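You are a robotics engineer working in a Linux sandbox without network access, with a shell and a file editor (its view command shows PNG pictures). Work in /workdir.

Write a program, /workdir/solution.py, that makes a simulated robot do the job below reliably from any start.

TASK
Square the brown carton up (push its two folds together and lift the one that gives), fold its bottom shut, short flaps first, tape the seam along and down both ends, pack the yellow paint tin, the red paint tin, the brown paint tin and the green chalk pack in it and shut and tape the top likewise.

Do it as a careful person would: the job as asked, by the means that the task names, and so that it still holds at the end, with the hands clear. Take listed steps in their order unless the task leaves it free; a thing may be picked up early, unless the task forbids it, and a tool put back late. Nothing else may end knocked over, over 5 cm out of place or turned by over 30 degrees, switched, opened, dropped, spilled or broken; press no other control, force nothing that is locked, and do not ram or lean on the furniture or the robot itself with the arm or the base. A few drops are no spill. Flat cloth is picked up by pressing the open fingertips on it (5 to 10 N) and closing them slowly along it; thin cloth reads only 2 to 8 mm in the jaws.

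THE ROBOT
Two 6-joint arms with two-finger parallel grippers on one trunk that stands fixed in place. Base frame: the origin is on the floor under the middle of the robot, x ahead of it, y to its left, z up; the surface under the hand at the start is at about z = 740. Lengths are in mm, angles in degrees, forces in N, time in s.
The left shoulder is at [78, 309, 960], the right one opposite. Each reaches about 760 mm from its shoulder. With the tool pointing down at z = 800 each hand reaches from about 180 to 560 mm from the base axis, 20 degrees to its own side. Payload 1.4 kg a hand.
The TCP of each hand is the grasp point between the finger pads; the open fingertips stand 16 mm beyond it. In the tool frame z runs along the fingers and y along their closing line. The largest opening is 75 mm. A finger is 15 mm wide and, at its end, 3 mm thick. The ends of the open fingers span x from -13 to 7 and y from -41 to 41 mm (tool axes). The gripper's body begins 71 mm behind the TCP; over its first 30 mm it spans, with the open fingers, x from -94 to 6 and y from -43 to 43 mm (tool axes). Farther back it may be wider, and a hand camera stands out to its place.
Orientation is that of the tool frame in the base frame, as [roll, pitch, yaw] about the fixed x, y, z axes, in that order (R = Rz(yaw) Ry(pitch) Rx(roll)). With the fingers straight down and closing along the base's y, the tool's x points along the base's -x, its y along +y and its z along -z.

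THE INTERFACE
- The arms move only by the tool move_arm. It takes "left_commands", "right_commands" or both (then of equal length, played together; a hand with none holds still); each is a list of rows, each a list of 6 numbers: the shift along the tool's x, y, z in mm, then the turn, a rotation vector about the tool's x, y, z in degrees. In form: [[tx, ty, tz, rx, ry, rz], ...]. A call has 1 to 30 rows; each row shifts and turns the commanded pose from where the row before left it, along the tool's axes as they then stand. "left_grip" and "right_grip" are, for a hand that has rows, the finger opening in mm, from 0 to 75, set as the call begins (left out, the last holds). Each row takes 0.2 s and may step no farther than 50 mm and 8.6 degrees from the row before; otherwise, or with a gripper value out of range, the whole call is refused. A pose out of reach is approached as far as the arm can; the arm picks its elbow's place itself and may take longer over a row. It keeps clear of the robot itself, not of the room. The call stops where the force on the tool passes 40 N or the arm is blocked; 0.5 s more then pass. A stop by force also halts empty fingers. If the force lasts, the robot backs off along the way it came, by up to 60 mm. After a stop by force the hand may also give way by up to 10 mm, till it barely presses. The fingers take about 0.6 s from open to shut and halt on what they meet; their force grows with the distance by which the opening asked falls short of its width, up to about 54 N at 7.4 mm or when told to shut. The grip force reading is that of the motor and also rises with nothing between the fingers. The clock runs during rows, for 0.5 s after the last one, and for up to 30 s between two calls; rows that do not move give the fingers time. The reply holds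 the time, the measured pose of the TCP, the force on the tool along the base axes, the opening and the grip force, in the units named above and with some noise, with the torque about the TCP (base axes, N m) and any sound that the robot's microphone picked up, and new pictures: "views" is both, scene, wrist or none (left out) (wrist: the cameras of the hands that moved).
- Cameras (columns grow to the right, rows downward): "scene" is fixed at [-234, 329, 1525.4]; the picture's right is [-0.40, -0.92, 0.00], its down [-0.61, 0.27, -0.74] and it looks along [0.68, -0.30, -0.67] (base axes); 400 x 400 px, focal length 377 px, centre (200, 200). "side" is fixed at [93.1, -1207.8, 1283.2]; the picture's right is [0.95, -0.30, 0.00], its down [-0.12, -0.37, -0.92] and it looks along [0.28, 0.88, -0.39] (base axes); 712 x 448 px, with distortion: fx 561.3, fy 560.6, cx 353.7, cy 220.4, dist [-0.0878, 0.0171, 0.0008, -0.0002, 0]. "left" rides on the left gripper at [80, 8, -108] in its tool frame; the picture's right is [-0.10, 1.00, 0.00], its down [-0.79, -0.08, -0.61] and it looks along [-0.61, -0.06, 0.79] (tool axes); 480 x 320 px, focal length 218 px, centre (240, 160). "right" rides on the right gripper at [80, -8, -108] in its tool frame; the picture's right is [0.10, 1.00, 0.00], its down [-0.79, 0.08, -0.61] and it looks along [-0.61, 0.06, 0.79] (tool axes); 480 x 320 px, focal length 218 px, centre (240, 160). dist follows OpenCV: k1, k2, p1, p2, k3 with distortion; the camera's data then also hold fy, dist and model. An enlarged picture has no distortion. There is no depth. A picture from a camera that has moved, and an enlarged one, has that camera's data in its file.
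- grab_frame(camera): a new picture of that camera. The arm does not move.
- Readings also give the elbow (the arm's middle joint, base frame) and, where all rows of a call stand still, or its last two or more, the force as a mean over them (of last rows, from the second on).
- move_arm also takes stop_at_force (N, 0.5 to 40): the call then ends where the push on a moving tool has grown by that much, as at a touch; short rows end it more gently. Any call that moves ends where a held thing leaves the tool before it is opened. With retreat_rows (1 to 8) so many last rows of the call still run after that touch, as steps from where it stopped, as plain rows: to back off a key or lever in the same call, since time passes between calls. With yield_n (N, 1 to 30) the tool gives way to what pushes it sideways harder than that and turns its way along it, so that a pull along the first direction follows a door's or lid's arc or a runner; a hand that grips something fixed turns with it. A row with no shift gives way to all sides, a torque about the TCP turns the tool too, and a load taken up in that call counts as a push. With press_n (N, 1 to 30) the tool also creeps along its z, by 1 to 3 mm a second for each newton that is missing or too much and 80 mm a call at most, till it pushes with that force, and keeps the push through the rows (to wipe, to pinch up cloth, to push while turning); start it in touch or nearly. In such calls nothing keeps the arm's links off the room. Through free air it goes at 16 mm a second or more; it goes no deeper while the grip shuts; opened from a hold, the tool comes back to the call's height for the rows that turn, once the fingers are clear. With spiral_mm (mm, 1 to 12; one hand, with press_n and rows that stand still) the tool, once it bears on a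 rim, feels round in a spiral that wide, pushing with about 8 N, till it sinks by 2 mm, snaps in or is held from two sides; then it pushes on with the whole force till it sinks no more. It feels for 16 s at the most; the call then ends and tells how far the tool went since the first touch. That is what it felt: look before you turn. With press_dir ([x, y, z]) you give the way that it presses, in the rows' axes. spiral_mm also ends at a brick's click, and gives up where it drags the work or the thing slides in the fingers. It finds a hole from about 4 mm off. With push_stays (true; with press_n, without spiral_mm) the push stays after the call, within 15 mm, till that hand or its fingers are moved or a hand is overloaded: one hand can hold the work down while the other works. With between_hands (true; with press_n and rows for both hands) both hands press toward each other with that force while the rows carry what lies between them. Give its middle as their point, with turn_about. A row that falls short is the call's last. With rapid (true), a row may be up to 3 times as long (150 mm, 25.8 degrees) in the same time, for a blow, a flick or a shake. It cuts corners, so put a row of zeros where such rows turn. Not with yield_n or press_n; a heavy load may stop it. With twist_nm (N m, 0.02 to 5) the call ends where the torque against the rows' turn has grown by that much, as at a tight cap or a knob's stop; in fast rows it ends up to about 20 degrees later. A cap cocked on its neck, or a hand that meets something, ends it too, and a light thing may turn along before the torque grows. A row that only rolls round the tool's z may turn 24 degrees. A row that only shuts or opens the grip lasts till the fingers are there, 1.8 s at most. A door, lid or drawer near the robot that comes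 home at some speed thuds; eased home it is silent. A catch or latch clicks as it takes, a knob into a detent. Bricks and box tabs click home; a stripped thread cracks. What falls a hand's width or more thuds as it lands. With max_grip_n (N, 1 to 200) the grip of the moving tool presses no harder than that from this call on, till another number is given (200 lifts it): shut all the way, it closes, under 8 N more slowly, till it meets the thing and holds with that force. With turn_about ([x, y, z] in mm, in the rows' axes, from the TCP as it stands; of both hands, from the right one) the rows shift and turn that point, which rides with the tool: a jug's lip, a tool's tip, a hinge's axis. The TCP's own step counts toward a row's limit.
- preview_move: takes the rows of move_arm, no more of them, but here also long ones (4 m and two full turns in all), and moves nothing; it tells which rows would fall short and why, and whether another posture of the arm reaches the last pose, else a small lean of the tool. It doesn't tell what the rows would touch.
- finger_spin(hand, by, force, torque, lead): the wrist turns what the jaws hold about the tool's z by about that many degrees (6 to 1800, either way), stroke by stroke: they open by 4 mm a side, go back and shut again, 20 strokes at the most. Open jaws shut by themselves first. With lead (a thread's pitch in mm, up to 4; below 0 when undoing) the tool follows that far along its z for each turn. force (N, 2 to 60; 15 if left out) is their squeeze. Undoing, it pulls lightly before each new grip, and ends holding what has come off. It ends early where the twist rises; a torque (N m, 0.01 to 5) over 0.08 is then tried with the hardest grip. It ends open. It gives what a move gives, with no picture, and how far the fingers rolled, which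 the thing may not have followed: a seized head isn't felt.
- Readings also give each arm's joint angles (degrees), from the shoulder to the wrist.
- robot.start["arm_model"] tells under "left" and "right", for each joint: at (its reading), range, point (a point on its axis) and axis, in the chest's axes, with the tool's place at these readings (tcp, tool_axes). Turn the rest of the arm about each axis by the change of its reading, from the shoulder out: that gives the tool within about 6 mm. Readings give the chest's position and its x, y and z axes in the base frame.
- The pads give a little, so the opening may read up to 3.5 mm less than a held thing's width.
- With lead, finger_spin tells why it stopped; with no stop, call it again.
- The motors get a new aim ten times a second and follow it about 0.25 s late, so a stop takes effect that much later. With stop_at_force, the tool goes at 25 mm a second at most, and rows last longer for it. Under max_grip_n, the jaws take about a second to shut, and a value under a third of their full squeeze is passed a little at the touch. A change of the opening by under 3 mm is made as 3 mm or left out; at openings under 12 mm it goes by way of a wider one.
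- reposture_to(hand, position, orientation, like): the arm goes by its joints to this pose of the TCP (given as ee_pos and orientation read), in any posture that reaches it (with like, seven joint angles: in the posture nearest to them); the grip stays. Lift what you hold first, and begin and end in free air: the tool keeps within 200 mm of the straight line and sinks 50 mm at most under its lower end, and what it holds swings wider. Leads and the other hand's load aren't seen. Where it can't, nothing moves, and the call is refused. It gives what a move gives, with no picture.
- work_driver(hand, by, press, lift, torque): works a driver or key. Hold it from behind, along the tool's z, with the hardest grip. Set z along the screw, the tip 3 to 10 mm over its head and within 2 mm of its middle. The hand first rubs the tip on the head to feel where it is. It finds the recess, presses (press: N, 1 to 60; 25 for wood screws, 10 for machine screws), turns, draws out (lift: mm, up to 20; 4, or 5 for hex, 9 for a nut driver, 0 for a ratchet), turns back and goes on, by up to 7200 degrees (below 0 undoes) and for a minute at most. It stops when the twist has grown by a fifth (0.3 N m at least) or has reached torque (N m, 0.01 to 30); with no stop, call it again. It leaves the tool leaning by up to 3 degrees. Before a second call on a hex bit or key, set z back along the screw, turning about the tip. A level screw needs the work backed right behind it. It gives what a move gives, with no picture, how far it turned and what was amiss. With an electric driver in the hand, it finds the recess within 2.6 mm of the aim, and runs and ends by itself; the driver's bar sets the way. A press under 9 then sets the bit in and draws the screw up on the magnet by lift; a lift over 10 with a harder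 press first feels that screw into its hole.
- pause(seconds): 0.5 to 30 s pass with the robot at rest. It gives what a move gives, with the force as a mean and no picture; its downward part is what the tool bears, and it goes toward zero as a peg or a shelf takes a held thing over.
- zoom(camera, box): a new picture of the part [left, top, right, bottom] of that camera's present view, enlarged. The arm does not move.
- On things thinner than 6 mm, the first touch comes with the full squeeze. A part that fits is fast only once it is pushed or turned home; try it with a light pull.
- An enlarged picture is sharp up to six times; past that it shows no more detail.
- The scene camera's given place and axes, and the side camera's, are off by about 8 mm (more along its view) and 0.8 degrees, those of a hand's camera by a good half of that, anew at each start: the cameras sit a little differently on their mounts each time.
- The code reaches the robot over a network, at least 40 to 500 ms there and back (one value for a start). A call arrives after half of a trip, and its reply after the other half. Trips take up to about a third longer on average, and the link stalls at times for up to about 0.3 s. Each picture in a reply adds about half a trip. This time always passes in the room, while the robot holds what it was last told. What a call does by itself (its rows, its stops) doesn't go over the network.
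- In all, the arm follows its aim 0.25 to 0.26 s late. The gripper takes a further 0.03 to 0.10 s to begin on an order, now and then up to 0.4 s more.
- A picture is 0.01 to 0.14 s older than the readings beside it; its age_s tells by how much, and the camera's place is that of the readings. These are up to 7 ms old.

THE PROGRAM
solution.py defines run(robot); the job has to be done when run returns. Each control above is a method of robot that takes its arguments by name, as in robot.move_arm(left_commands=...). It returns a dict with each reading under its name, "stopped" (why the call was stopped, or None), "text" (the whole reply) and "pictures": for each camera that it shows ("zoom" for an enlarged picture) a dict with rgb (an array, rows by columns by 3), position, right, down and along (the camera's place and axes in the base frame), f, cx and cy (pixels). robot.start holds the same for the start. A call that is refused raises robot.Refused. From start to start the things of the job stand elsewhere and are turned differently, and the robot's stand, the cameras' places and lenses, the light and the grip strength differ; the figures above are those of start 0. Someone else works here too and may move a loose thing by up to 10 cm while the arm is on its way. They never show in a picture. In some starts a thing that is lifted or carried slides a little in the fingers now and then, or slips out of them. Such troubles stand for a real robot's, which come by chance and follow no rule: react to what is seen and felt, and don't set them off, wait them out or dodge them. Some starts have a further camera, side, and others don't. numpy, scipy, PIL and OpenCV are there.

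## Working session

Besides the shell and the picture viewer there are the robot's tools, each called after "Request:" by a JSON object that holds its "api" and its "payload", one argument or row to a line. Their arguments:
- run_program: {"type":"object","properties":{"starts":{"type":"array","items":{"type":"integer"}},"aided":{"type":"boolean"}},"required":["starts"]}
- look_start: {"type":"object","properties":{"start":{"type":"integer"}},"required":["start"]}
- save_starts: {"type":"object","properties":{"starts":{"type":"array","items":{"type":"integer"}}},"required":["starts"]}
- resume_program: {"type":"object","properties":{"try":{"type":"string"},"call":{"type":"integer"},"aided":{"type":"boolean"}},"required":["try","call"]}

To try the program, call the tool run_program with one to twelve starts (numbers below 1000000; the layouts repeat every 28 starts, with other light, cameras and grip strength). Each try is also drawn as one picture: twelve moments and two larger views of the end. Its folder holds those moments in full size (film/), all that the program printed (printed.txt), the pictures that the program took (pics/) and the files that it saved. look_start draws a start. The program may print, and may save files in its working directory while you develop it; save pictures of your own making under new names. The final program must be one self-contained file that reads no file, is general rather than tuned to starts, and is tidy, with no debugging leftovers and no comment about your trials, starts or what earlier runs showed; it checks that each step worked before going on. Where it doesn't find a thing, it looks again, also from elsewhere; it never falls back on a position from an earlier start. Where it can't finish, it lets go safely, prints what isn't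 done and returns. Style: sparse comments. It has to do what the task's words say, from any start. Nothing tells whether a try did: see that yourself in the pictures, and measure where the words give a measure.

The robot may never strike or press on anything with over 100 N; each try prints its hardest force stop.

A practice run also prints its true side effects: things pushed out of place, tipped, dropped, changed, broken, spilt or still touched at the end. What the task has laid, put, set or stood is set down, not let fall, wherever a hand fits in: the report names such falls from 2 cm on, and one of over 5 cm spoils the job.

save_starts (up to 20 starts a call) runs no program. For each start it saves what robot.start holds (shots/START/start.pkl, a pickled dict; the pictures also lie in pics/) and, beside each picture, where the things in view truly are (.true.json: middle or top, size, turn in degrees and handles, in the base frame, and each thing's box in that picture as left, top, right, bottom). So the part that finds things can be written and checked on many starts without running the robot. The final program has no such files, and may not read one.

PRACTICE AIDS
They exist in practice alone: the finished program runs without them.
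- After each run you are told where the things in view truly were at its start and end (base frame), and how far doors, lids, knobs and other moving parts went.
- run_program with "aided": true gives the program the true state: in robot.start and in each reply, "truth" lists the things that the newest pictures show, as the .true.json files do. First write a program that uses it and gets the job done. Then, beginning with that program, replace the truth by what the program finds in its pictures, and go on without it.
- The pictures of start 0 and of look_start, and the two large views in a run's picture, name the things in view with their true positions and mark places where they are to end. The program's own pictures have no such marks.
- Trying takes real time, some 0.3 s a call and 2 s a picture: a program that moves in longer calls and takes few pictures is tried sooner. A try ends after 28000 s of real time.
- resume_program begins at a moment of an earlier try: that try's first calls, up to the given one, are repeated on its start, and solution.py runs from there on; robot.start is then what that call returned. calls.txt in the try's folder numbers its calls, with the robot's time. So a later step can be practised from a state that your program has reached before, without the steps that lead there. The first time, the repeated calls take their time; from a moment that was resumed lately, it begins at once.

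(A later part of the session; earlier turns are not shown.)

```bash
cd /workdir; cat src/20_sight.py src/30_poses.py
```

```text
# ---------------------------------------------------------------- sight

SHEET = Pose((0, -96.5, 0), Rx(63))
FLAT = 2.2


def ramp(x, low, high):
    return np.clip((x - low) / (high - low), 0, 1)


def sample(image, pixels):
    flat = (pixels.reshape(-1, pixels.shape[-2], 2) - 0.5).astype(np.float32)
    values = cv2.remap(image, flat, None, cv2.INTER_LINEAR)
    return values.reshape(pixels.shape[:-1] + image.shape[2:])


class View:
    """A hand camera's picture, with a map for each colour, judged against the pale table."""

    def __init__(self, picture, arm):
        self.arm, self.q = arm, arm.q
        self.f, self.centre = picture['f'], V(picture['cx'], picture['cy'])
        self.rgb = cv2.GaussianBlur(picture['rgb'].astype(np.float32), (0, 0), 0.7)
        tone = np.log(self.rgb + 4)
        tone -= np.median(tone[tone[..., 2] >= np.percentile(tone[..., 2], 88)], axis=0)
        a, b, light = tone[..., 0] - tone[..., 1], tone[..., 1] - tone[..., 2], tone.mean(2)
        hue, depth = atan(b, a), np.hypot(a, b)

        def colour(low, high, pale, deep):
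            off = np.abs(wrap(hue - (low + high) / 2)) - (high - low) / 2
            return ramp(off, 10, 0) * ramp(depth, pale, deep)

        self.maps = {
            'card': colour(44, 70, 0.08, 0.28),
            'tape': colour(48, 68, 0.42, 0.55),
            'yellow': colour(72, 90, 0.3, 0.7) * ramp(light, -1.3, -1.0),
            'red': colour(-8, 15, 0.15, 0.4),
            'brown': colour(24, 40, 0.08, 0.25) * ramp(light, -0.2, -0.45),
            'green': colour(112, 150, 0.12, 0.35),
            'pale': ramp(depth, 0.2, 0.12) * ramp(light, -0.6, -0.4),
            'ink': ramp(light, -0.2, -0.45)}
        robot = np.uint8((light < -0.9) & (b < 0.08) & (a < 0.08))
        self.light, self.shown = light, np.float32(1 - cv2.dilate(cv2.erode(robot, np.ones((5, 5))), np.ones((11, 11))))

    def camera(self):
        return self.arm.true(self.q) @ self.arm.mount

    def project(self, points):
        p = self.camera().inverse()(points)
        return self.centre + self.f * p[..., :2] / np.maximum(p[..., 2:], 1)

    def outline(self, parts):
        """Points along the silhouette of convex parts: the two corners that each lies between, its share and normal."""
        pixels = self.project(np.vstack(parts))
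        starts = np.cumsum([0] + [len(part) for part in parts])
        hulls = [i + cv2.convexHull(np.float32(pixels[i:j]), returnPoints=False)[:, 0] for i, j in zip(starts, starts[1:])]
        rows = []
        for hull in hulls:
            for i, j in zip(hull, np.roll(hull, -1)):
                n = int(min(np.linalg.norm(pixels[j] - pixels[i]), 600) / 5 + 0.7)
                rows += [(i, j, (k + 0.5) / n) for k in range(n)]
        i, j, t = np.reshape(rows, (-1, 3)).T
        i, j, t = np.int32(i), np.int32(j), t[:, None]
        corners = np.vstack(parts)
        points = self.project(corners[i] * (1 - t) + corners[j] * t)
        normals = unit(pixels[j] - pixels[i]) @ [[0, -1], [1, 0]]
        keep = ((points > 2) & (points < 2 * self.centre - 2)).all(1)
        for hull in hulls:
            edges = pixels[np.roll(hull, -1)] - pixels[hull]
            for out in (1, 3):
                spokes = (points + out * normals)[:, None] - pixels[hull]
                keep &= (spokes[..., 0] * edges[:, 1] - spokes[..., 1] * edges[:, 0]).max(1) > 0
        return i[keep], j[keep], t[keep], points[keep], normals[keep]

    def edges(self, parts, colour, reach):
        """The outline's points that have an edge of this colour within reach, with where it lies, and their share."""
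        i, j, t, points, normals = self.outline(parts)
        if not len(i):
            return i, j, t, points, normals, 0
        steps = np.arange(-reach - 4, reach + 4.1, 0.5)
        lines = points[:, None] + steps[:, None] * normals[:, None]
        like, shown = sample(self.maps[colour], lines), sample(self.shown, lines)
        window = lambda values, start: np.stack([values[:, start + k:len(steps) - 16 + start + k] for k in range(6)])
        clear = np.minimum(window(shown, 1).min(0), window(shown, 10).min(0)) > 0.9
        score = (window(like, 1).mean(0) - window(like, 10).mean(0)) * clear
        best = (score * (1 - 0.4 * (steps[8:-8] / reach) ** 2)).argmax(1)
        good = score[np.arange(len(i)), best] > 0.35
        near = points + steps[8 + best, None] * normals
        fine = np.arange(-3, 3.1, 0.25)
        rgb = sample(self.rgb, near[:, None] + fine[:, None] * normals[:, None])
        slope = np.einsum('nkc,nc->nk', rgb[:, 4:] - rgb[:, :-4], rgb[:, -1] - rgb[:, 0])
        weight = np.maximum(slope - 0.6 * slope.max(1, keepdims=True), 1e-6)
        found = near + (weight @ fine[2:-2] / weight.sum(1))[:, None] * normals
        return i[good], j[good], t[good], found[good], normals[good], clear[:, len(steps) // 2 - 8].sum()


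def fit(views, shape, colour, x, spread, reaches=(25, 16, 10, 6, 4, 2.5)):
    """Fits the silhouette of shape(x) to the views. Returns x and the share of the outline that is seen there."""
    x, spread = np.array(x, float), np.array(spread, float)
    prior = x.copy()
    for reach in reaches:
        parts = shape(x)
        matches = [view.edges(parts, colour, reach) for view in views]

        def misses(x):
            corners = np.vstack(shape(x))
            return np.concatenate([((view.project(corners[i] * (1 - t) + corners[j] * t) - found) * normals).sum(1)
                                   for view, (i, j, t, found, normals, _) in zip(views, matches)])

        miss = misses(x)
        slopes = np.stack([(misses(x + step) - miss) * 100 for step in np.diag(spread / 100)], 1)
        change = np.zeros(len(x))
        for _ in range(8):
            weighted = slopes.T / (1 + ((miss + slopes @ change) / (0.3 * reach)) ** 2) / max(4, reach)
            firmness = weighted @ slopes + np.eye(len(x))
            change = -np.linalg.solve(firmness, weighted @ miss + (x - prior) / spread)
        x = x + change * spread
    miss = misses(x)
    fit.miss = miss  #DEV
    return x, (np.abs(miss) < 2).sum() / max(sum(m[-1] for m in matches), 15)


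def colour_at(views, colour, points):
    """The mean of a colour over the views that show these points, and how many do."""
    total, count = 0, 0
    for view in views:
        pixels = view.project(points)
        shown = sample(view.shown, pixels)
        total, count = total + shown * sample(view.maps[colour], pixels), count + shown
    return total / np.maximum(count, 0.5), count


def hunt(views, colour, inside, outside, spots, yaws=(0,)):
    """The spot and yaw at which a pattern's inside points best show a colour and its outside points don't."""
    best = (-np.inf, None)
    for yaw in yaws:
        like = colour_at(views, colour, np.float32(spots[:, None] + np.vstack([inside, outside]) @ Rz(yaw).T))[0]
        scores = like[:, :len(inside)].mean(1) - like[:, len(inside):].mean(1)
        if scores.max() > best[0]:
            best = scores.max(), np.r_[spots[scores.argmax(), :2], yaw]
    return best


def grid(xs, ys, step):
    return slab(np.arange(xs[0], xs[1] + 1, step), np.arange(ys[0], ys[1] + 1, step), [TABLE])


def around(spot, radius, step):
    return grid(spot[0] + V(-radius, radius), spot[1] + V(-radius, radius), step)


def slab(xs, ys, zs):
    return V(*[(x, y, z) for x in xs for y in ys for z in zs])


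def drum(radius, zs, step=15):
    return V(*[(radius * cos(a), radius * sin(a), z) for a in range(0, 360, step) for z in zs])


LID, LABEL, ON_SIDE = drum(25, (30, 38)), drum(23, (3.5, 30)), Pose((-19, 0, 25), Ry(90))


@dataclass(frozen=True)
class Carton:
    """Where the carton rests and how it is folded.

    Its frame lies in the middle of the walls, x along the long ones and z toward the upper end. Roll is the turn
    from standing so, shear the angle between the walls. The flaps go round from the long one at -y; 0 is straight.
    """
    x: float
    y: float
    yaw: float
    roll: float = -90
    shear: float = FLAT
    upper: tuple = (0, 0, 0, 0)
    lower: tuple = (0, 0, 0, 0)

    def at(self, spot, **changes):
        return replace(self, x=spot[0], y=spot[1], yaw=spot[2], **changes)

    @property
    def spot(self):
        return V(self.x, self.y, self.yaw)

    @property
    def frame(self):
        R = Rz(self.yaw) @ Rx(-self.roll)
        return Pose((self.x, self.y, TABLE - (boards(self.shear, self.upper, self.lower) @ R[2]).min()), R)

    @property
    def rim(self):
        return self.frame @ Pose((0, 0, 50.5))

    @property
    def parts(self):
        return list(self.frame(boards(self.shear, self.upper, self.lower)))

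    @property
    def block(self):
        corners = boards(self.shear, self.upper, self.lower).reshape(-1, 3)
        low, high = corners.min(0), corners.max(0)
        return Block(self.frame @ Pose((low + high) / 2), *(high - low) / 2)


@lru_cache(200)
def boards(shear, upper, lower):
    lean = V(70 * cos(shear), 70 * sin(shear), 0)
    corners = V([-100, 0, 0], [100, 0, 0], [100, 0, 0], [-100, 0, 0]) + np.outer((-1, -1, 1, 1), lean)
    found = []
    for k, start in enumerate(corners):
        along = corners[(k + 1) % 4] - start
        width, wall = np.linalg.norm(along), Pose(start, Rz(atan(along[1], along[0])))
        found.append(wall(slab((-1.5, width + 1.5), (-3.5, 0), (-50.5, 50.5))))
        for end, angle in ((1, upper[k]), (-1, lower[k])):
            flap = wall @ Pose((0, 0, end * (50.5 - 3.5 * (k % 2))), Rx(-end * angle))
            found.append(flap(slab((3, width - 3), (-3.5, 0), (0, end * 71))))
    return np.array(found)


def find_carton(views, guess):
    """The carton near where it is thought to be, and the share of its outline that the views bear out."""
    def carton(x):
        return guess.at(x, shear=x[3], upper=tuple(x[4:8]), lower=tuple(x[8:]))

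    flat = guess.shear < 5
    spread = [30, 30, 10, 0.01 if flat else 12 if guess.shear < 60 else 3] + [0.01 if flat or abs(a - 90) < 0.1 else 8 for a in guess.upper]
    spread += [0.01 if flat or abs(a - 90) < 0.1 else 3 for a in guess.lower]

    def from_spot(spot):
        """Folds that are far from the guess have to fit clearly better, since the leaflet's drawings look like card."""
        folds = np.r_[guess.shear, guess.upper, guess.lower]
        whole = fit(views, lambda x: guess.at(x).parts, 'card', spot, spread[:3], (25, 16, 10))[0]
        near = fit(views, lambda x: carton(x).parts, 'card', np.r_[whole, folds], spread, (8, 6, 4, 2.5))
        far = near if near[1] > 0.9 else fit(views, lambda x: carton(x).parts, 'card', np.r_[spot, folds], spread)
        return far if far[1] > near[1] + 0.04 else near

    x, seen = from_spot(guess.spot)
    if seen < 0.7:
        home = guess.at((0, 0, 0))
        walls = np.vstack(home.parts[::3]) - TABLE * UP
        inside = (walls - walls.mean(0)) * 0.9 + walls.mean(0)
        half = np.abs(np.vstack(home.parts)[:, :2]).max(0) + 15
        outside = np.vstack([slab((-half[0], half[0]), half[1] * V(-0.7, 0, 0.7), [0]),
                             slab(half[0] * V(-0.7, 0, 0.7), (-half[1], half[1]), [0])])
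        spot = hunt(views, 'card', inside, outside, around(guess.spot, 150, 10), guess.yaw + np.arange(-45, 46, 7.5))[1]
        x, seen = max((x, seen), from_spot(spot), key=lambda found: found[1])
    return carton(x), seen


def tape_shown(views, rim):
    """How much of the seam and of each end below it differs from the card on both sides; None where no view tells."""
    parts = [(UP, slab(range(-90, 91, 10), [0], [3.5]))]
    parts += [(V(end, 0, 0), slab([103.5 * end], [0], range(-8, -37, -4))) for end in (1, -1)]
    for normal, line in parts:
        points, shares = rim(line + V(-42, -7, 7, 42)[:, None, None] * (0, 1, 0)), []
        for view in views:
            pixels = view.project(points)
            shown = sample(view.shown, pixels).min(0) > 0.9
            if shown.mean() > 0.5 and unit(rim.inverse()(view.camera().p) - line.mean(0)) @ normal > 0.25:
                tone = np.log(sample(view.rgb, pixels) + 4)
                contrast = np.linalg.norm(tone[1:3] - (tone[0] + tone[3]) / 2, axis=2).min(0)
                tape_shown.contrast.append(np.percentile(contrast[shown], (10, 50)).round(2).tolist())  #DEV
                shares.append(np.mean(contrast[shown] > 0.075))
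        yield max(shares, default=None)
tape_shown.contrast = []  #DEV


def camera_place(views):
    """Where a hand's camera sits in the tool frame, from where it sees the tips of the open fingers."""
    view = views[0]
    dark = cv2.resize(np.percentile([v.light for v in views], 90, axis=0), None, fx=4, fy=4) < -0.6
    across, sums = 0, 0
    for tip in V([4.8, -39.5, 13.3], [4.8, 39.5, 13.3]):
        x, y = np.int32(4 * view.project(view.arm.true(view.q)(tip)))
        labels = cv2.connectedComponents(np.uint8(dark[y - 130:y + 130, x - 160:x + 160]))[1]
        rows, columns = np.nonzero(labels == 1 + np.bincount(labels.ravel(), minlength=2)[1:].argmax())
        if len(rows) < 50 or rows.min() == 0:
            return None
        top = rows < rows.min() + 14
        pixel = V(columns[top].mean() + x - 159.5, rows[top].mean() + y - 129.5) / 4
        ray = unit(view.arm.mount.R @ V(*(pixel - view.centre), view.f))
        square = np.eye(3) - np.outer(ray, ray)
        across, sums = across + square, sums + square @ tip
    seat = np.linalg.solve(across, sums)
    return seat if np.linalg.norm(seat - view.arm.told.p) < 20 else None


def fit_arms(views, spot):
    """Fits both arms' joint offsets, bases and camera mounts to pictures of the flat carton."""
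    arms = list(dict.fromkeys(view.arm for view in views))
    mounts, spread = [], [30, 30, 6, 1]
    for arm in arms:
        seat = camera_place([view for view in views if view.arm is arm])
        mounts.append(Pose(arm.mount.p if seat is None else seat, arm.mount.R))
        spread += [1.2] * 3 + [3] * 3 + [10, 4, 8] + [5 if seat is None else 0.7] * 3 + [0.5] * 3

    def shape(x):
        for arm, mount, own in zip(arms, mounts, x[4:].reshape(len(arms), -1)):
            arm.offset, arm.base, arm.mount = own[:6], own[6:9], mount @ Pose(own[9:12], turn(own[12:]))
        return [part + x[3] * unit((part - V(*x[:2], 0)) * (1, 1, 0)) for part in Carton(*x[:3]).parts]

    x, seen = fit(views, shape, 'card', np.r_[spot, np.zeros(len(spread) - 3)], spread, (50, 40, 30, 20, 12, 7, 4, 2.5))
    shape(x)
    return x[:3], seen


def find_flat(views):
    """The flat carton's x, y and yaw, roughly."""
    inside = slab((-150, -75, 0, 75, 150), (-100, -35, 35, 100), [8])
    outside = np.vstack([slab((-195, 195), (-100, -35, 35, 100), [8]), slab((-150, -75, 0, 75, 150), (-145, 145), [8])])
    _, x = hunt(views, 'card', inside, outside, grid((220, 720), (-480, 200), 20), range(-140, 40, 10))
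    score, x = hunt(views, 'card', inside, outside, around(x, 30, 10), x[2] + np.arange(-9, 10, 3))
    return x if score > 0.4 else None


def turned_round(views, flat):
    """Whether the slots in the flat carton's upper layer show that it lies the other way round."""
    def slot(u):
        lines = level(*flat)(slab(u + np.arange(-6, 7), np.r_[-115:-55:10, 65:125:10], [10])).reshape(13, -1, 3)
        light = np.sum([sample(view.light * view.shown, view.project(lines)).mean(1) for view in views], axis=0)
        return light.min() - np.median(light)

    return slot(30) < slot(-30)


def find_thing(views, name, spots, old=None, fallen=False):
    """A thing's x, y, yaw and the height at which it seems to stand, and the share of its outline that is seen there."""
    colour, turns = name, [np.arange(-180, 180, 10) if old is None else V(0, -10, 10)]
    if name == 'gun':
        colour, shapes = 'red', [[drum(37, (54, 55)), slab((-190, -64), (-34.5, -14), (15, 43))]]
        inside = np.vstack([drum(22, [55], 90), slab((-180, -145, -110, -74), [-23], [35])])
        outside = np.vstack([drum(55, [55], 90), slab((-165, -105), (-60, 14), [35]), slab((-203, -52), [-23], [35])])
    elif name == 'green':
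        turns, shapes = np.arange(-105, 75, 15).reshape(4, 3), [[slab((-37.5, 37.5), (-22.5, 22.5), (0, 26))]]
        inside, outside = slab((-30, 0, 30), (-15, 15), [22]), np.vstack([slab((-25, 25), (-38, 38), [22]), drum(55, [22], 180)])
    elif fallen:
        turns = np.arange(0, 360, 15).reshape(12, 2) if old is None else []
        shapes = [[ON_SIDE(LID), ON_SIDE(LABEL)], [ON_SIDE(LID)]]
        inside, outside = slab([15], (-12, 0, 12), [44]), drum(44, [25], 45)
    else:  # a tin's label goes only part of the way round, so its lid may be all that has its colour
        turns, shapes = [V(0)], [[LID, LABEL], [LID]]
        inside, outside = np.vstack([drum(17, [37], 45), [0, 0, 37]]), drum(34, [37], 45)
    spread = 8, 8, 10 if fallen or name in ('gun', 'green') else 0.001, 3
    found = [hunt(views, colour, inside, outside, spots, yaws + (0 if old is None else old[2])) for yaws in turns]
    starts = [x for score, x in found if score > 0.35] + [old] * (old is not None)
    reaches = (6, 4, 3, 3) if old is None else (14, 9, 6, 4, 3, 3)
    return max((fit(views, lambda x: [level(*x)(part) for part in parts], colour, [*start[:3], TABLE], spread, reaches)
                for start in starts for parts in shapes), key=lambda found: found[1], default=(None, 0))


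def find_grip(view, grip, spread):
    """The hold on the tape gun by the edge of its roll: how far it is shifted and turned in the jaws from this one."""
    def held(x):
        return grip @ Pose(x[:3], Ry(x[3]))

    tool, roll = view.arm.true(view.q), drum(55, (5, 53), 10)
    x, seen = max((fit([view], lambda x: [(tool @ held(x).inverse())(roll)], colour, np.zeros(4), spread, (20, 14, 9, 6, 4, 3))
                   for colour in ('tape', 'card')), key=lambda found: found[1])
    print('grip', x, seen)  #DEV
    if seen < 0.3 or abs(x[3]) > 12:
        raise Trouble('the tape gun has slipped in the hand')
    return held(x)


def find_leaflet(views):
    """The leaning leaflet's x, y and yaw, by its two rows of drawings."""
    inside = SHEET(slab(np.add.outer((-146, -49, 49, 146), (-22, 22)).ravel(), (65, 200), [0]))
    outside = SHEET(np.vstack([slab((-146, -49, 49, 146), (15, 122), [0]), slab((-205, 205), (65, 200), [0])]))
    _, x = hunt(views, 'ink', inside, outside, grid((550, 950), (-500, 200), 16), range(-130, -49, 8))
    score, x = hunt(views, 'ink', inside, outside, around(x, 20, 5), x[2] + np.arange(-8, 9, 2))
    find_leaflet.score = score  #DEV
    return x if score > 0.4 else None


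def find_table(views, spot):
    """The outline of the table top on which this spot lies."""
    points = grid((100, 800), (-800, 800), 5).reshape(141, -1, 3)
    (pale, count), card = colour_at(views, 'pale', points), colour_at(views, 'card', points)[0]
    flat = np.hypot(*(points - spot)[..., :2].T).T < 100
    top = cv2.morphologyEx(np.uint8((pale > 0.6) | flat), cv2.MORPH_OPEN, np.ones((5, 5)))
    labels = cv2.connectedComponents(cv2.dilate(top, np.ones((3, 3))) | np.uint8((card > 0.6) & (points[..., 1] < spot[1] + 250)))[1]
    mine = (labels == np.median(labels[flat])) & (pale > 0.6) & (top > 0)
    return cv2.convexHull(np.float32(points[mine][:, :2]))


# ---------------------------------------------------------------- grips

GOODS = {'yellow': 'yellow paint tin', 'red': 'red paint tin', 'brown': 'brown paint tin', 'green': 'green chalk pack'}
TINS = ('yellow', 'red', 'brown')
SLOTS = {'yellow': (38, -1), 'red': (-38, 1), 'brown': (38, 1), 'green': (-38, -1)}
SIZES = {'yellow': (50, 50, 38), 'red': (50, 50, 38), 'brown': (50, 50, 38), 'green': (75, 45, 26), 'gun': (320, 20, 58)}
RIGHTING = Pose((25, 0, 2), Ry(35)) @ Pose((-25, 0, 0)) @ ON_SIDE.inverse()  # a fallen tin, tipped past its balance
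STRAIGHT, CLOSED = (0, 0, 0, 0), (90, 90, 90, 90)

# The tape gun lies on its side, the roll over its frame's origin. It tapes with the handle held the other way round.
ROLLER, GUN_MIDDLE, GUN_WEIGHT = V(105, -63, 29), V(-10, -10, 29), 4.7
GUN = V(*[(28 * cos(a), 28 * sin(a), 29, 32) for a in range(0, 360, 60)],
        *[(x, -24, 29, 20) for x in (-70, -100, -130, -160, -178)], (*ROLLER, 26), (70, -46, 29, 26))
TAPING = Pose((-82, -24, 29), Ry(-15) @ Rz(180) @ DOWN)
BEND = 19 * np.pi / 2
TAPE_END = 97 + BEND + 43


def block_of(name, spot):
    if name == 'leaflet':
        return Block(level(*spot) @ SHEET @ Pose((0, 148, -60)), 212, 150, 62)
    if name == 'gun':
        return Block(level(*spot) @ Pose((-32, -20, 28)), 160, 64, 28)
    return Block(level(*spot) @ Pose(UP * SIZES[name] / 2), *V(*SIZES[name]) / 2)


def balls_of(name, grip):
    """A held thing's balls in the tool frame."""
    balls = GUN if name == 'gun' else V(*[(x, 0, SIZES[name][2] / 2, 24) for x in V(-1, 1) * (SIZES[name][0] / 2 - 20)])
    return np.c_[grip.inverse()(balls[:, :3]), balls[:, 3]]


def carrying(name, heading, tilt):
    """A grip, in the thing's frame, to set it elsewhere."""
    if name == 'gun':
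        return Pose((-85, -24, 29), hand(heading, tilt))
    point = Rz(heading) @ V(5 * sin(tilt), 0, 20 if name == 'green' else 28)
    return place(point, hand(heading, tilt), V(-3, 0, 10 if name == 'green' else 7))


def packing(name, heading):
    """A shallow grip that keeps the camera over the flaps when the thing stands in the carton."""
    return place(V(0, 0, SIZES[name][2] - 2), hand(heading, -8), V(-12 if name == 'green' else -3, 0, 8))


def in_slot(carton, name, inset, z):
    u, s = SLOTS[name]
    R = Rz(carton.yaw) @ Ry(-np.interp(z, (140, 225), (0, 18))) @ hand(-90 * s, -8)
    return place(level(*carton.spot)(u, s * (41 - inset), z), R, V(-3, 0, 8))


def pressing(flat, side, u, v, tilt, z=7, force=0):
    """Shut fingertips on the flat carton, pointing away from their shoulder."""
    point = level(*flat.spot)(u, v, z)
    return place(point, hand(atan(point[1] - 300 * SIDE[side], point[0] - 60), tilt), V(4, 0, 16)).pushing(-force * UP)


def at_fold(flat, side, u, z, inward=0, down=0, lean=30):
    """Shut fingertips at one fold of the flat carton; u counts from the middle of the wall that stays down."""
    s, frame = SIDE[side], level(*flat.spot)
    pose = frame @ place(V(u - 70, 0, z), Ry(-s * lean) @ hand(90, 0), TIP if s > 0 else EDGE)
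    return pose.pushing(frame.R @ V(s * inward, 0, -down))


def raising(flat, hinge, angle, share=1, out=0):
    """The right hand on the rising fold, with the push that keeps it from slipping off."""
    angles = (0, 12, 25, 40, 60, 95, 105, 120, 160)
    inward = share * np.interp(angle, angles, (24, 24, 14, 9, 6, 4.5, 3.2, 2, 1))
    down = share * np.interp(angle, angles, (0, 1.8, 2.6, 2.7, 2.8, 3.5, 6, 6, 5))
    return at_fold(flat, 'right', hinge[0] + 140 * cos(angle) - inward / 3 + out, hinge[1] + 140 * sin(angle), inward, down)


def backing(flat, angle, share=1):
    """The left hand at the fold that stays down."""
    return at_fold(flat, 'left', -106, 2, share * np.interp(angle, (12, 40, 95, 105), (24, 9, 4, 0)),
                   np.interp(angle, (12, 60), (8, 3)), np.interp(angle, (40, 100), (30, 48)))


def long_hinge(carton, s):
    return carton.rim @ Pose(s * V(70 * cos(carton.shear), 1.7 + 70 * sin(carton.shear), 0))


def pinch(carton, s, along, lean, bend=0, flip=1):
    """A grip on the long flap at side s, bent inward by bend, with the fingers leaning along it."""
    y, z = V(0, flip, 0), -V(sin(lean), 0, cos(lean))
    return long_hinge(carton, s) @ Pose((0, 0, 0), Rx(s * bend)) @ Pose((along, 0, 54), np.c_[np.cross(y, z), y, z])


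def steadying(carton, side):
    """A hold on the long flap about which the other hand's push on a short flap turns the walls toward square."""
    return pinch(carton, -SIDE[side], -60 * SIDE[side], -48 * SIDE[side], flip=SIDE[side])


def standing_up(lying, spot, share):
    """The left hand that tips the lying carton onto its far end by the upper flap."""
    carton = lying.at(lying.spot + share * (spot - lying.spot), roll=90 * share - 90)
    grip = pinch(carton, 1, -50, -45, np.interp(share, (0, 1 / 3, 1), (-25, -8, -7)))
    return grip.moved(0, 0, np.interp(share, (0, 0.22, 1), (0, 20, 30)))


def on_short_flap(rim, side, angle, out=0, force=0):
    s = -SIDE[side]
    normal = rim.R @ V(s * cos(angle), 0, sin(angle))
    R = rim.R @ hand(90 + 90 * s, np.interp(angle, (90, 130, 165), (35, 22, 5)))
    hinge = V(s * 100, -s * np.interp(angle, (40, 90), (20, 0)), -3.5)
    point = rim(hinge + V(-s * sin(angle), 0, cos(angle)) * np.interp(angle, (0, 90, 140), (58, 54, 50)))
    return place(point + normal * (3.5 + 10 * abs(normal @ R[:, 0]) + out), R, PAD).pushing(-force * normal)


def on_both_short_flaps(carton, s, z, force=0):
    n, tilt = (-35, 12) if s > 0 else (-8, 8)
    return (carton.rim @ place(V(0, n, z), hand(90, np.interp(z, (25, 90), (tilt, 25))), PAD)).pushing(-force * UP)


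def bending(carton, s, angle):
    """The left hand on a long flap, with the crease's moment and a push that keeps the carton down."""
    pose, hinge = pinch(carton, s, -86, -83, angle), long_hinge(carton, s)
    pose = pose.pushing(-3 * min(1, angle / 10 + 0.3) * UP, pose.inverse()(hinge(-86, 0, 0)))
    return pose.twisting(0.28 * s * min(1, angle / 25) * hinge.R[:, 0])


def on_both_long_flaps(carton, z, force=0):
    return (carton.rim @ place(V(-72, 0, z), hand(0, 42), V(5, 0, 16))).pushing(-force * UP)


def beside_seam(carton, z, force=0, brace=0):
    pose = place(carton.rim(0, 52, z), Rz(carton.yaw + 28) @ hand(-90, 50) @ Rz(-90), PAD)
    return pose.pushing(-force * UP - brace * carton.rim.R[:, 0])


def astride(frame, side, splay, pitch, at, half=103.5, out=0, force=0):
    """Shut fingers against the wall that faces their arm, tipped onto the corner that doesn't slip."""
    s = SIDE[side]
    along, inward = V(0, sin(pitch), cos(pitch)), V(s, 0, 0)
    y, z = s * (sin(splay) * along - cos(splay) * inward), cos(splay) * along + sin(splay) * inward
    pose = frame @ place(V(-s * (half + 2 + out), *at), np.c_[np.cross(y, z), y, z] @ Ry(-6), PAD)
    return pose.pushing(force * s * frame.R[:, 0], PAD)


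def track(distance):
    """The roller's middle at a distance along the tape from the middle of the seam, and the surface's normal and run."""
    end, past = -np.sign(distance), abs(distance) - 97
    angle = end * 90 * np.clip(past / BEND, 0, 1)
    normal = V(sin(angle), 0, cos(angle))
    return V(end * min(abs(distance), 97), 0, -3.5 - max(0, past - BEND)) + 19 * normal, normal, V(-cos(angle), 0, sin(angle))


def distance_on_track(point):
    u, z = abs(point[0]) - 97, point[2] + 3.5
    return -np.sign(point[0]) * (97 + (u if u < min(0, z) else BEND - z if z < 0 else BEND * atan(u, z) / 90))


def rolling(rim, point, lean, grip=TAPING):
    return rim @ place(point, Ry(-lean) @ V([0, 1, 0], [0, 0, -1], [-1, 0, 0]), ROLLER) @ grip


def gun_lean(distance):
    return np.interp(distance, (-35, 82, 95), (0, 52, 58))
```

```bash
cd /workdir; sed -n 1,330p src/40_job.py
```

```text
# ---------------------------------------------------------------- looking and moving things

def resting(side):
    return Pose((300, 400 * SIDE[side], 1040), hand(0, 10))


def between(a, b, count=None):
    count = count or int(np.linalg.norm((b.spot - a.spot) / (18, 18, 7))) + 3
    return [a.at(a.spot + k * (b.spot - a.spot), roll=a.roll + k * (b.roll - a.roll)) for k in np.linspace(0, 1, count)]


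class Bench(Body):
    def __init__(self, robot):
        super().__init__(robot)
        self.blocks = {'stand': Block(Pose((20, 0, 860)), 150, 420, 35), 'unseen': Block(level(500, 0), 400, 700, 70),
                       'leaflet': Block(level(586, 0, -90) @ SHEET @ Pose((0, 148, -60)), 700, 150, 62)}
        self.spots, self.fallen, self.grips, self.views, self.expected = {}, {}, {}, [], []
        self.table = self.carton = self.gun_home = None
        self.rng = np.random.default_rng(1)

    def note(self, name, spot, fallen=None):
        self.spots[name], self.blocks[name], self.fallen[name] = V(*spot), block_of(name, spot), fallen

    def note_carton(self, carton):
        self.carton, self.blocks['carton'], self.expected = carton, carton.block, []

    def rest(self, *sides):
        for side in sides or SIDE:
            arm = self.arms[side]
            if arm.width < 70 or np.abs(arm.joints(resting(side)) - arm.q).max() > 3:
                self.travel(side, resting(side), None if side in self.grips else 75)
            if arm.adrift:
                self.anchor(side)

    def on_table(self, points):
        return np.array([cv2.pointPolygonTest(self.table, (float(p[0]), float(p[1])), True) for p in points])

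    def clearance(self, block, *ignore):
        balls = block.balls
        return min(other.gap(balls) for name, other in self.blocks.items() if name not in ignore)

    def footing(self, carton):
        """How well the carton is on the table and clear of the things; a corner may stand out over the edge."""
        half = V(103.5, 73.5 * sin(carton.shear), 50.5)
        corners, middles = carton.frame(half * V(*product((-1, 1), repeat=3))), carton.frame(half * np.r_[np.eye(3), -np.eye(3)])
        return min(self.on_table(corners).min() / 2 + 20, self.on_table(middles).min() / 2 + 4,
                   self.clearance(carton.block, 'carton') / 2)

    def snap(self, side):
        return View(self.robot.grab_frame(camera=side)['pictures'][side], self.arms[side])

    def view(self, side, point, heading, distance=400, slant=40):
        """A picture of a point from about this direction."""
        arm, gap = self.arms[side], self.gap(side, 75)

        def pose(x):
            R = hand(x[0], x[1]) @ Rz(x[2])
            return place(point - x[3] * R[:, 2], R @ Ry(21), arm.mount.p)

        def margins(x):
            q = arm.joints(pose(x))
            yield slack(q)
            yield gap(q) / 3

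        x, margin = nearest(margins, (heading, slant, 0, distance), (10, 7, 35, 35), (4, 3, 3, 3))
        if margin < 2:
            return []
        self.travel(side, pose(x), 75, rest=2)
        return [self.snap(side)]

    def study(self, side, point, count):
        """Pictures of a point from postures that differ as widely as they can."""
        arm, gap, rng, found = self.arms[side], self.gap(side, 75), self.rng, []
        for _ in range(2500):
            R = hand(rng.uniform(-100, 100), rng.uniform(-20, 60)) @ Rz(rng.uniform(-110, 110))
            sight = R @ V(-sin(25), 0, cos(25))
            if sight[2] < -0.55:
                q = arm.joints(place(point - sight * rng.uniform(240, 430), R, arm.mount.p))
                found += [q] * bool(slack(q) > 8 and gap(q) > 30)
        chosen, views = [arm.q], []
        for _ in range(min(count, len(found))):
            chosen.append(found[np.linalg.norm(V(*found)[:, None] - V(*chosen), axis=2).min(1).argmax()])
        del chosen[0]
        while chosen:
            with suppress(Trouble):
                self.travel(side, arm.true(chosen.pop(np.abs(V(*chosen) - arm.q).max(1).argmin())), 75, rest=2)
                views.append(self.snap(side))
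        self.rest(side)
        return views

    def glances(self):
        """Pictures of the whole table from high above it."""
        views = []
        for side, s in SIDE.items():
            for pose in (resting(side), Pose((400, 280 * s, 1120), hand(0, 28)),
                         Pose((350, 240 * s, 1080), hand(-10 * s, 18) @ Rz(80 * s))):
                self.travel(side, pose, 75, rest=2)
                views.append(self.snap(side))
            self.rest(side)
        return views

    def calibrate(self, views, flat, count):
        """Calibrates the arms on the flat carton, by these pictures and so many more from each hand."""
        for side in SIDE:
            views += self.study(side, V(*flat[:2], TABLE), count)
        flat, seen = fit_arms(views, flat)
        self.report('calibrate', flat, seen, views=views)  #DEV
        for arm in self.arms.values():
            arm.aim = arm.true(arm.q_aim)
        if seen < 0.8:
            raise Trouble('the flat carton does not look as it should')
        self.note_carton(Carton(*flat[:2], wrap(flat[2] + 180 * turned_round(views, flat) + 90) - 90))

    def survey(self):
        """Finds the table and all that stands on it."""
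        views = self.glances()
        flat = find_flat(views)
        if flat is None:
            for side, s in SIDE.items():
                views += self.study(side, V(450, 150 * s, TABLE), 3)
            flat = find_flat(views)
        if flat is None:
            raise Trouble('the flat carton is not to be seen')
        self.calibrate(views, flat, 5)
        self.table = find_table(views, V(*flat[:2], TABLE))
        leaflet = find_leaflet(views)
        if leaflet is None:
            leaflet = find_leaflet(views + [view for side in SIDE for view in self.study(side, V(650, -150, TABLE), 2)])
        if leaflet is not None:
            self.note('leaflet', leaflet)
        for name in ('gun', *GOODS):
            self.locate(name, views)
        del self.blocks['unseen']
        self.report('survey', self.spots)  #DEV

    def search(self, name, views):
        spots = grid((200, 820), (-750, 550), 10)
        spots = spots[self.on_table(spots) > 0]
        for other in {'gun', 'leaflet', 'carton'} & set(self.blocks) - {name}:
            block = self.blocks[other]
            spots = spots[(np.abs(block.pose.inverse()(spots + 30 * UP)) > block.half + 5).any(1)]
        if name == 'gun':
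            spots = around(hunt(views, 'red', drum(25, [55], 60), drum(58, [55], 45), spots)[1], 10, 10)
        for fallen in (False, True)[:1 + (name in TINS)]:
            spot, seen = find_thing(views, name, spots, fallen=fallen)
            if seen > 0.35:
                return spot
        return None

    def examine(self, name, spot):
        """Looks at a tin from three sides to tell whether it stands or has fallen over."""
        point, bearing = V(*spot[:2], TABLE + 25), atan(spot[1] - 300, spot[0] - 60)
        views = [view for swing in (-55, 0, 55) for view in self.view('left', point, bearing + swing, 260, 35)]
        if views:
            (standing, seen), (lying, more) = (find_thing(views, name, around(spot, 30, 5), fallen=f) for f in (False, True))
            self.report('fallen', name, standing, seen, lying, more, views=views)  #DEV
            if max(seen, more) > 0.35:
                return (lying, True) if more > seen + 0.1 else (standing, False)
        return spot, None

    def locate(self, name, views=()):
        """Finds a thing in these pictures, or else in new ones from ever more places."""
        side = 'right' if name == 'gun' else 'left'
        views, s, astray = list(views), SIDE[side], name in self.spots
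        places = [(side, 450, 350 * s), (side, 600, 120 * s), (side, 330, 100 * s), (side, 550, 550 * s),
                  (OTHER[side], 450, -200 * s)]
        if astray:
            places.insert(0, (side, *self.spots[name][:2]))
        while True:
            spot = self.search(name, views) if views else None
            if spot is not None:
                return self.note(name, *self.examine(name, spot)) if astray and name in TINS else self.note(name, spot)
            if not places:
                raise Trouble(f'the {GOODS.get(name, "tape gun")} is not to be seen')
            eye, x, y = places.pop(0)
            views += self.view(eye, V(x, y, TABLE), atan(y - 300 * SIDE[eye], x - 60), 350, 20)
            if eye != side:
                self.rest(eye)

    def look(self):
        """Finds the carton, in the state that the last move was to bring about or in the one before."""
        guesses, self.views = self.expected + [self.carton], []
        self.blocks['carton'] = guesses[0].block
        self.rest()
        for swing in (45, 10):
            for side, s in SIDE.items():
                self.views += self.view(side, guesses[0].block.pose.p, -swing * s)
                self.rest(side)
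            carton, seen = max((find_carton(self.views, guess) for guess in guesses), key=lambda found: found[1])
            self.report('look', carton, seen, views=self.views, guesses=guesses)  #DEV
            if seen > 0.75:
                break
        if seen < 0.5:
            raise Trouble('the carton is not to be made out')
        self.note_carton(carton)
        return carton

    def reach(self, side, name, spot, grip):
        """The margins of a grip on a thing at this spot."""
        pose = level(*spot) @ grip
        for pose in (pose, pose @ Pose((0, 0, -65)), pose.moved(0, 0, 50)):
            yield self.room(name, **{side: (pose, OPEN)})
        balls = self.arms[side].balls(self.arms[side].joints(level(*spot) @ grip), OPEN[-len(PALM):])
        yield height(balls) / 2
        yield self.blocks['carton'].gap(balls) / 2

    def pick(self, side, name, choose):
        """Lifts a thing by the grip that choose gives, if it gives one. It is looked at again from close by."""
        for _ in range(6):
            grip = choose()
            if grip is None:
                return False
            above = level(*self.spots[name]) @ grip @ Pose((0, 0, -65))
            self.travel(side, above, 75, ignore=[name], rest=2)
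            if self.still_there(side, name):
                self.move(**{side: level(*self.spots[name]) @ grip @ Pose((0, 0, -30))}, step=15, rest=2)
                if self.still_there(side, name) and self.lift(side, name, grip):
                    return True
            self.move(**{side: above, side + '_grip': 75})
            self.locate(name)
        raise Trouble(f'the {GOODS.get(name, "tape gun")} can not be picked up')

    def still_there(self, side, name):
        old, fallen, views = self.spots[name], self.fallen[name], [self.snap(side)]
        spot, seen = find_thing(views, name, around(old, 20, 5), old, fallen)
        self.report('close', name, old, spot, seen, views=views)  #DEV
        if seen < 0.35 or np.hypot(*spot[:2] - old[:2]) > 20 or abs(spot[2] - old[2]) > 25:
            return False
        if name in TINS and fallen is None and seen < 0.8:
            self.report('doubt', find_thing(views, name, around(old, 20, 5), fallen=True)[1])  #DEV
            if find_thing(views, name, around(old, 20, 5), fallen=True)[1] > seen + 0.1:
                return False
        self.note(name, spot, fallen)
        return True

    def lift(self, side, name, grip):
        arm, pose = self.arms[side], level(*self.spots[name]) @ grip
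        self.move(**{side: pose @ Pose((0, 0, -14))}, step=10)
        self.settle(side, within=1)
        self.move(**{side: pose}, step=7)
        self.grip(side, 0)
        if self.holds(side, name):
            if grip is TAPING:
                grip = find_grip(self.snap(side), grip, (6, 3, 6, 0.001))
            arm.held, self.grips[side] = balls_of(name, grip), (name, grip)
            arm.load = (GUN_WEIGHT, grip.inverse()(GUN_MIDDLE)) if name == 'gun' else None
            with suppress(Trouble):
                self.move(**{side: [pose.moved(0, 0, 15), pose.moved(0, 0, 48)]}, step=12)
            if self.holds(side, name):
                del self.blocks[name]
                return True
        self.report('missed', name, arm.width)  #DEV
        on_edge = name == 'green' and abs(arm.width - SIZES[name][2]) < 6
        self.empty(side)
        self.grip(side, 75)
        if on_edge:  # pushed by its top, it falls flat again
            self.move(**{side: [pose.moved(0, 0, 22), pose.moved(0, 0, 22) @ Pose((0, 55, 0))]}, step=12)
        return False

    def holds(self, side, name):
        return abs(self.arms[side].width - SIZES[name][1]) < 7

    def empty(self, side):
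        self.arms[side].load, self.arms[side].held = None, NOTHING
        self.grips.pop(side, None)

    def carry_low(self, side, goal):
        """Carries a thing straight and just over the others, where that way is clear."""
        arm, gap = self.arms[side], self.gap(side)
        start = Pose(arm.aim.p, arm.aim.R)
        for rise in (0, 25):
            way = [start.toward(goal, t).moved(0, 0, rise) for t in np.linspace(0, 1, 25)]
            postures = V(*map(arm.joints, way))
            if np.abs(np.diff(postures, axis=0)).max() < 12 and all(slack(q) > 1 and gap(q) > 18 for q in postures):
                self.report('low', rise)  #DEV
                return self.move(**{side: [way[0], way[-1], goal]}, step=22)
        self.report('low', 'no')  #DEV
        self.travel(side, goal)

    def put(self, side, spot):
        name, grip = self.grips[side]
        pose = level(*spot) @ grip
        self.carry_low(side, pose.moved(0, 0, 48))
        self.move(**{side: pose.moved(0, 0, 10)}, step=15)
        self.settle(side, within=1)
        self.move(**{side: pose}, step=4)
        self.empty(side)
        self.note(name, spot)
        self.move(**{side: pose})
        self.grip(side, 75)
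        self.move(**{side: [pose @ Pose((0, 0, -30)), pose.moved(0, 0, 30) @ Pose((0, 0, -50))]}, rest=2)
        if not self.still_there(side, name):
            self.locate(name)

    def let_go(self):
        """Stops pushing, puts back what the hands hold, frees them and takes them out of the way."""
        with suppress(Trouble):
            self.move(self.left.pose, self.right.pose)
        for side, arm in self.arms.items():
            name = self.grips.get(side, [None])[0]
            with suppress(Trouble):
                if name is None or not self.holds(side, name):
                    self.empty(side)
                    self.grip(side, min(arm.width + 12, 75))
                for room in (25, 0, 0):
                    if self.gap(side)(arm.q) < room:
                        self.move(**{side: (arm.aim @ Pose((0, 0, -40))).moved(0, 0, 30)}, step=12)
                if side not in self.grips or arm.adrift:
                    self.rest(side)
        for side, (name, _) in list(self.grips.items()):
            self.put(side, self.spots[name])
        self.rest()

    def best_grip(self, name):
        """The left hand's most comfortable grip on one of the goods, and its margin."""
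        spot = self.spots[name]
        if self.fallen[name]:
            grips = (Pose((0, 0, 25), hand(*x)) for x in ((0, -10), (180, 45), *product((0, 180), (10, 25, 40))))
            return best_of(grips, lambda grip: [3, *self.reach('left', name, spot, grip)])
        bearing = atan(spot[1] - 300, spot[0] - 60) - spot[2]
        centre, steps, counts = (bearing, 20), (15, 5), (4, 7)
        if name == 'green':
            centre, steps, counts = (bearing - wrap(bearing, 180), 20), (10, 5), (1, 7)
        x, margin = nearest(lambda x: self.reach('left', name, spot, carrying(name, *x)), centre, steps, counts)
        return carrying(name, *x), margin

    def packing_grip(self, name, spot):
        headings = (0, 180) if name == 'green' else V(0, -20, 20, -40, 40) - spot[2]
```

```bash
cd /workdir; sed -n 331,560p src/40_job.py
```

```text
        return best_of((packing(name, heading) for heading in headings),
                       lambda grip: [10, *self.reach('left', name, spot, grip)])

    def parking(self, name, spot):
        """The margins of a spot at which one of the goods can wait."""
        yield (self.on_table([spot])[0] - 25) / 3
        yield (self.clearance(block_of(name, spot), name) - 15) / 2
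        yield self.packing_grip(name, spot)[1]

    def rake(self, name):
        """Draws a thing nearer that lies too far for a grip, with the fingertips pressed on its top."""
        x, y = self.spots[name][:2]
        top = level(x, y, atan(y - 300, x - 60), TABLE + SIZES[name][2])

        def at(out, z, force=0, tilt=None):
            return (top @ place(V(out, 0, z), hand(0, tilt or lean), V(4, 0, 16))).pushing(-force * UP)

        lean = best_of(range(30, 61, 3), lambda tilt: (10, *(self.room(name, left=(at(5, z, 0, tilt), SHUT)) for z in (0, 50))))[0]
        self.travel('left', at(5, 50), 14, ignore=[name])
        self.move(left=at(5, 15), step=12)
        self.settle('left', within=2)
        self.move(left=[at(5, 0, 6), at(-120, 0, 6).pushing(-2 * top.R[:, 0]), at(-120, 0), at(-120, 60)], step=8)
        self.note(name, (*top(-120, 0, 0)[:2], self.spots[name][2]))
        self.locate(name)

    def park(self, name):
        """Sets one of the goods down on the left, out of the way, in easy reach and, if the grip allows it, upright."""
        def choose():
            grip, margin = self.best_grip(name)
            return grip if margin > (0 if name == 'green' else -6) else None

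        for _ in range(3):
            if self.pick('left', name, choose):
                break
            self.rake(name)
        else:
            raise Trouble(f'the {GOODS[name]} is out of reach')
        taken = self.grips['left'][1]
        heading = atan(taken.R[1, 1], taken.R[0, 1]) - 90
        spots = [V(x, y, wrap(yaw - heading)) for y, x, yaw in product(range(440, 279, -20), range(520, 259, -20), (0, -30, 30, -55, 55))]

        def margins(spot):
            yield 8 + spot[1] / 300
            yield from self.parking(name, spot)
            yield from self.reach('left', name, spot, grip)

        for grip in (RIGHTING @ taken, taken) if self.fallen[name] else (taken,):
            spot, margin = best_of(spots, margins)
            if margin > 0:
                break
        self.report('park', name, spot, margin, grip is not taken)  #DEV
        self.grips['left'] = name, grip
        self.put('left', spot)

    def clear_table(self):
        while True:
            waiting = [name for name in GOODS if self.spots[name][1] < 265]
            if not waiting:
                return self.rest('left')
            self.park(max(waiting, key=lambda name: self.best_grip(name)[1] - self.spots[name][0] / 200))

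    def shift_gun(self, spot):
        """Lays the tape gun down at another spot. Its first place is kept as the arm's posture, which no calibration alters."""
        def margins(x):
            for end in (self.spots['gun'], spot):
                yield from self.reach('right', 'gun', end, carrying('gun', 0, x[0]))

        self.pick('right', 'gun', lambda: carrying('gun', 0, nearest(margins, [25], [5], [4])[0][0]))
        grip = self.grips['right'][1]
        self.gun_home = self.gun_home or (self.right.joints(level(*self.spots['gun']) @ grip), grip)
        self.put('right', spot)
        self.rest('right')

    def station(self, margins, nominal, enough=5, **state):
        """The spot near the nominal one with the most room for a step, and whether the carton is as well off where it is."""
        def all_margins(spot):
            carton = self.carton.at(spot, **state)
            yield self.footing(carton)
            yield from margins(carton)

        steps = (15, 30, 6)
        spot, margin = nearest(all_margins, nominal, steps, (7, 7, 4))
        off = np.linalg.norm((self.carton.spot - spot) / steps)
        here = min(10, *all_margins(self.carton.spot))
        self.report('station', margins.__name__, spot, margin, here)  #DEV
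        return spot, off < 0.3 or off < 2.5 and here > min(margin - 2.5, enough)

    def bring(self, margins, nominal):
        """Brings the carton to where a step has room."""
        for enough in (5, 5, 3, 2, 1, 0):
            spot, fine = self.station(margins, nominal, enough)
            if fine:
                return self.carton
            limp = max(self.carton.upper + self.carton.lower) < 50
            self.expected = [self.carton.at(spot)]
            (self.slide if self.carton.roll == -90 else self.tow if limp else self.drag)(self.carton.at(spot))
            self.look()
        raise Trouble('the carton does not get to where there is room')

    def sweep(self, a, b):
        return min(self.footing(carton) for carton in between(a, b, 7)[1:])

    def slide(self, goal):
        """Slides the flat carton under the fingertips of both hands, by a detour if it needs one."""
        start = self.carton
        way = between(start, goal)
        if self.sweep(start, goal) < min(4, self.footing(start), self.footing(goal)) - 1:
            spot, _ = nearest(lambda x: (self.sweep(start, start.at(x)), self.sweep(start.at(x), goal)),
                              (start.spot + goal.spot) / 2, (30, 40, (goal.yaw - start.yaw) / 2), (3, 2, 1))
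            way = between(start, start.at(spot)) + between(start.at(spot), goal)[1:]
        moments = (start, 7), (goal, 7), (way[len(way) // 2], 7), (start, 50), (goal, 50)

        def room(**holds):
            return (self.room(**{h: (pressing(carton, h, *holds[h], z), SHUT) for h in holds}) for carton, z in moments)

        @lru_cache(None)
        def best_hold(side, point):
            return best_of([(*point, tilt) for tilt in (10, 0, 20, 30, 38, 45)], lambda hold: [12, *room(**{side: hold})])

        def margins(points):
            yield np.hypot(*np.subtract(*points)) / 10 - 12
            yield from (best_hold(h, point)[1] for h, point in zip(SIDE, points))
            yield from room(**{h: best_hold(h, point)[0] for h, point in zip(SIDE, points)})

        points, margin = best_of(product(product((-110, 110, -55, 55, -145, 145), (0, -45, 45, -90, 90)), repeat=2), margins)
        holds = {h: best_hold(h, point)[0] for h, point in zip(SIDE, points)}
        self.report('slide', [c.spot for c in (start, way[len(way) // 2], goal)], holds, margin)  #DEV

        def both(carton, z, force=0):
            return {h: pressing(carton, h, *holds[h], z, force) for h in SIDE}

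        for side, pose in both(start, 50).items():
            self.travel(side, pose, 0)
        self.move(**both(start, 20), step=15)
        self.move(**both(start, 7, 6), step=6)
        pulls = dict.fromkeys(SIDE, np.zeros(3))
        for carton in way[1:] + [goal] * 2:
            self.move(**{h: aim.pushing(pulls[h]) for h, aim in both(carton, 7, 6).items()}, step=12, swing=4)
            for h, arm in self.arms.items():
                pulls[h] = np.clip(pulls[h] + (0.15, 0.15, 0) * (arm.aim(TIP) - arm.pose(TIP)), -5, 5)
        for z, force in ((7, 2), (50, 0)):
            self.move(**both(goal, z, force), step=12)

    def pinch_flap(self, side, pose, approach, opening):
        self.travel(side, pose @ Pose((0, 0, -approach)), opening)
        self.move(**{side: pose}, step=15)
        self.grip(side, 0)
        self.check_pinch(side)

    def check_pinch(self, side):
        self.report('pinch', side, self.arms[side].width)  #DEV
        if not 1 < self.arms[side].width < 9:
            raise Trouble('the flap is not between the fingers')

    def let_flap_go(self, side, opening, retreat):
        self.grip(side, opening)
        self.move(**{side: self.arms[side].aim @ Pose((0, 0, -retreat))})

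    def tow(self, goal):
        """Takes the standing carton along by a long flap, as a squeeze would flatten it while its flaps are straight."""
        way = between(self.carton, goal)
        side, _ = best_of(SIDE, lambda h: (self.room(**{h: (steadying(c, h), SHUT)}) for c in way))
        self.pinch_flap(side, steadying(self.carton, side), 65, 60)
        self.move(**{side: [steadying(c, side).moved(0, 0, 6) for c in way] + [steadying(goal, side)]}, step=15, swing=4)
        self.let_flap_go(side, 40, 70)

    def carry(self, frames, holds, half, force, trims=0):
        """Takes the carton through these frames between the two hands, and trims off what friction holds it back."""
        def both(frames, out=0, force=0):
            return {h: [astride(frame, h, *holds[h], half, out, force) for frame in frames] for h in SIDE}

        def lags(frame):
            return V(*[(arm.aim(PAD) - arm.pose(PAD)) @ frame.R[:, 1] for arm in self.arms.values()])

        for side, (pose,) in both(frames[:1], 25).items():
            self.travel(side, pose, 0)
        self.settle(*SIDE, within=3)
        self.move(**both(frames[:1], 4), step=8)
        self.move(**both(frames[:1], 0, force))
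        first, pulls, last = lags(frames[0]), np.zeros(2), both(frames[-1:], 0, force)
        self.move(**both(frames[1:], 0, force), step=12, swing=4)
        for _ in range(trims):
            self.report('lags', first, lags(frames[-1]), pulls)  #DEV
            pulls = np.clip(pulls + 0.2 * (lags(frames[-1]) - first), -4, 4)
            self.move(*[last[h][0].pushing(pull * frames[-1].R[:, 1], PAD) for h, pull in zip(SIDE, pulls)])
        self.move(**both(frames[-1:], 3))
        self.move(**both(frames[-1:], 25), step=8)

    def astride_room(self, carton, side, pose):
        arm = self.arms[side]
        q = arm.joints(pose)
        if slack(q) < 0:
            return slack(q)
        balls = arm.balls(q, SHUT)
        return min(self.room(**{side: (pose, SHUT)}), height(balls) / 1.5, 1.5 * carton.block.gap(balls[balls[:, 3] > 10]))

    def drag(self, goal):
        """Drags the carton between both hands toward the goal, halfway if one hold can't do it all."""
        start = self.carton
        walls = ((0, 103.5), (-90, 73.5))[:1 if start.roll else 2]
        at = (0, 78 if start.roll or min(start.lower) > 80 else 106)
        holds = list(product((35, 45, 55), range(120, 241, 15)))

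        @lru_cache(None)
        def rooms(carton):
            return np.array([[[min(self.astride_room(carton, side, astride(level(*carton.spot + (0, 0, yaw)), side, *hold, at, half, out))
                                   for out in (0, 25)) for hold in holds] for side in SIDE] for yaw, half in walls])

        def leg(a, b):
            return min(np.minimum(rooms(a), rooms(b)).max(2).min(1).max(), self.sweep(a, b) + 4)

        def legs(spot):
            yield 10 * np.linalg.norm((spot - start.spot) / (25, 25, 8))
            yield self.footing(start.at(spot))
            yield leg(start, start.at(spot))
            yield leg(start.at(spot), goal)

        if leg(start, goal) < 5:
            spot, margin = nearest(legs, (max(start.x, goal.x) - 40, -30, -48), (25, 50, 8), (2, 2, 1), 8)
            if margin > leg(start, goal) + 2:
                goal = start.at(spot)
                self.expected = [goal]
        way = between(start, goal, 5)
        table = np.min([rooms(carton) for carton in way[::2]], axis=0)
        k = table.max(2).min(1).argmax()
        self.report('drag', start.spot, goal.spot, walls[k], [holds[row.argmax()] for row in table[k]], table[k].max(1))  #DEV
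        self.carry([level(*carton.spot + (0, 0, walls[k][0])) for carton in way],
                   {side: (*holds[row.argmax()], at) for side, row in zip(SIDE, table[k])}, walls[k][1], 8, 3)
```

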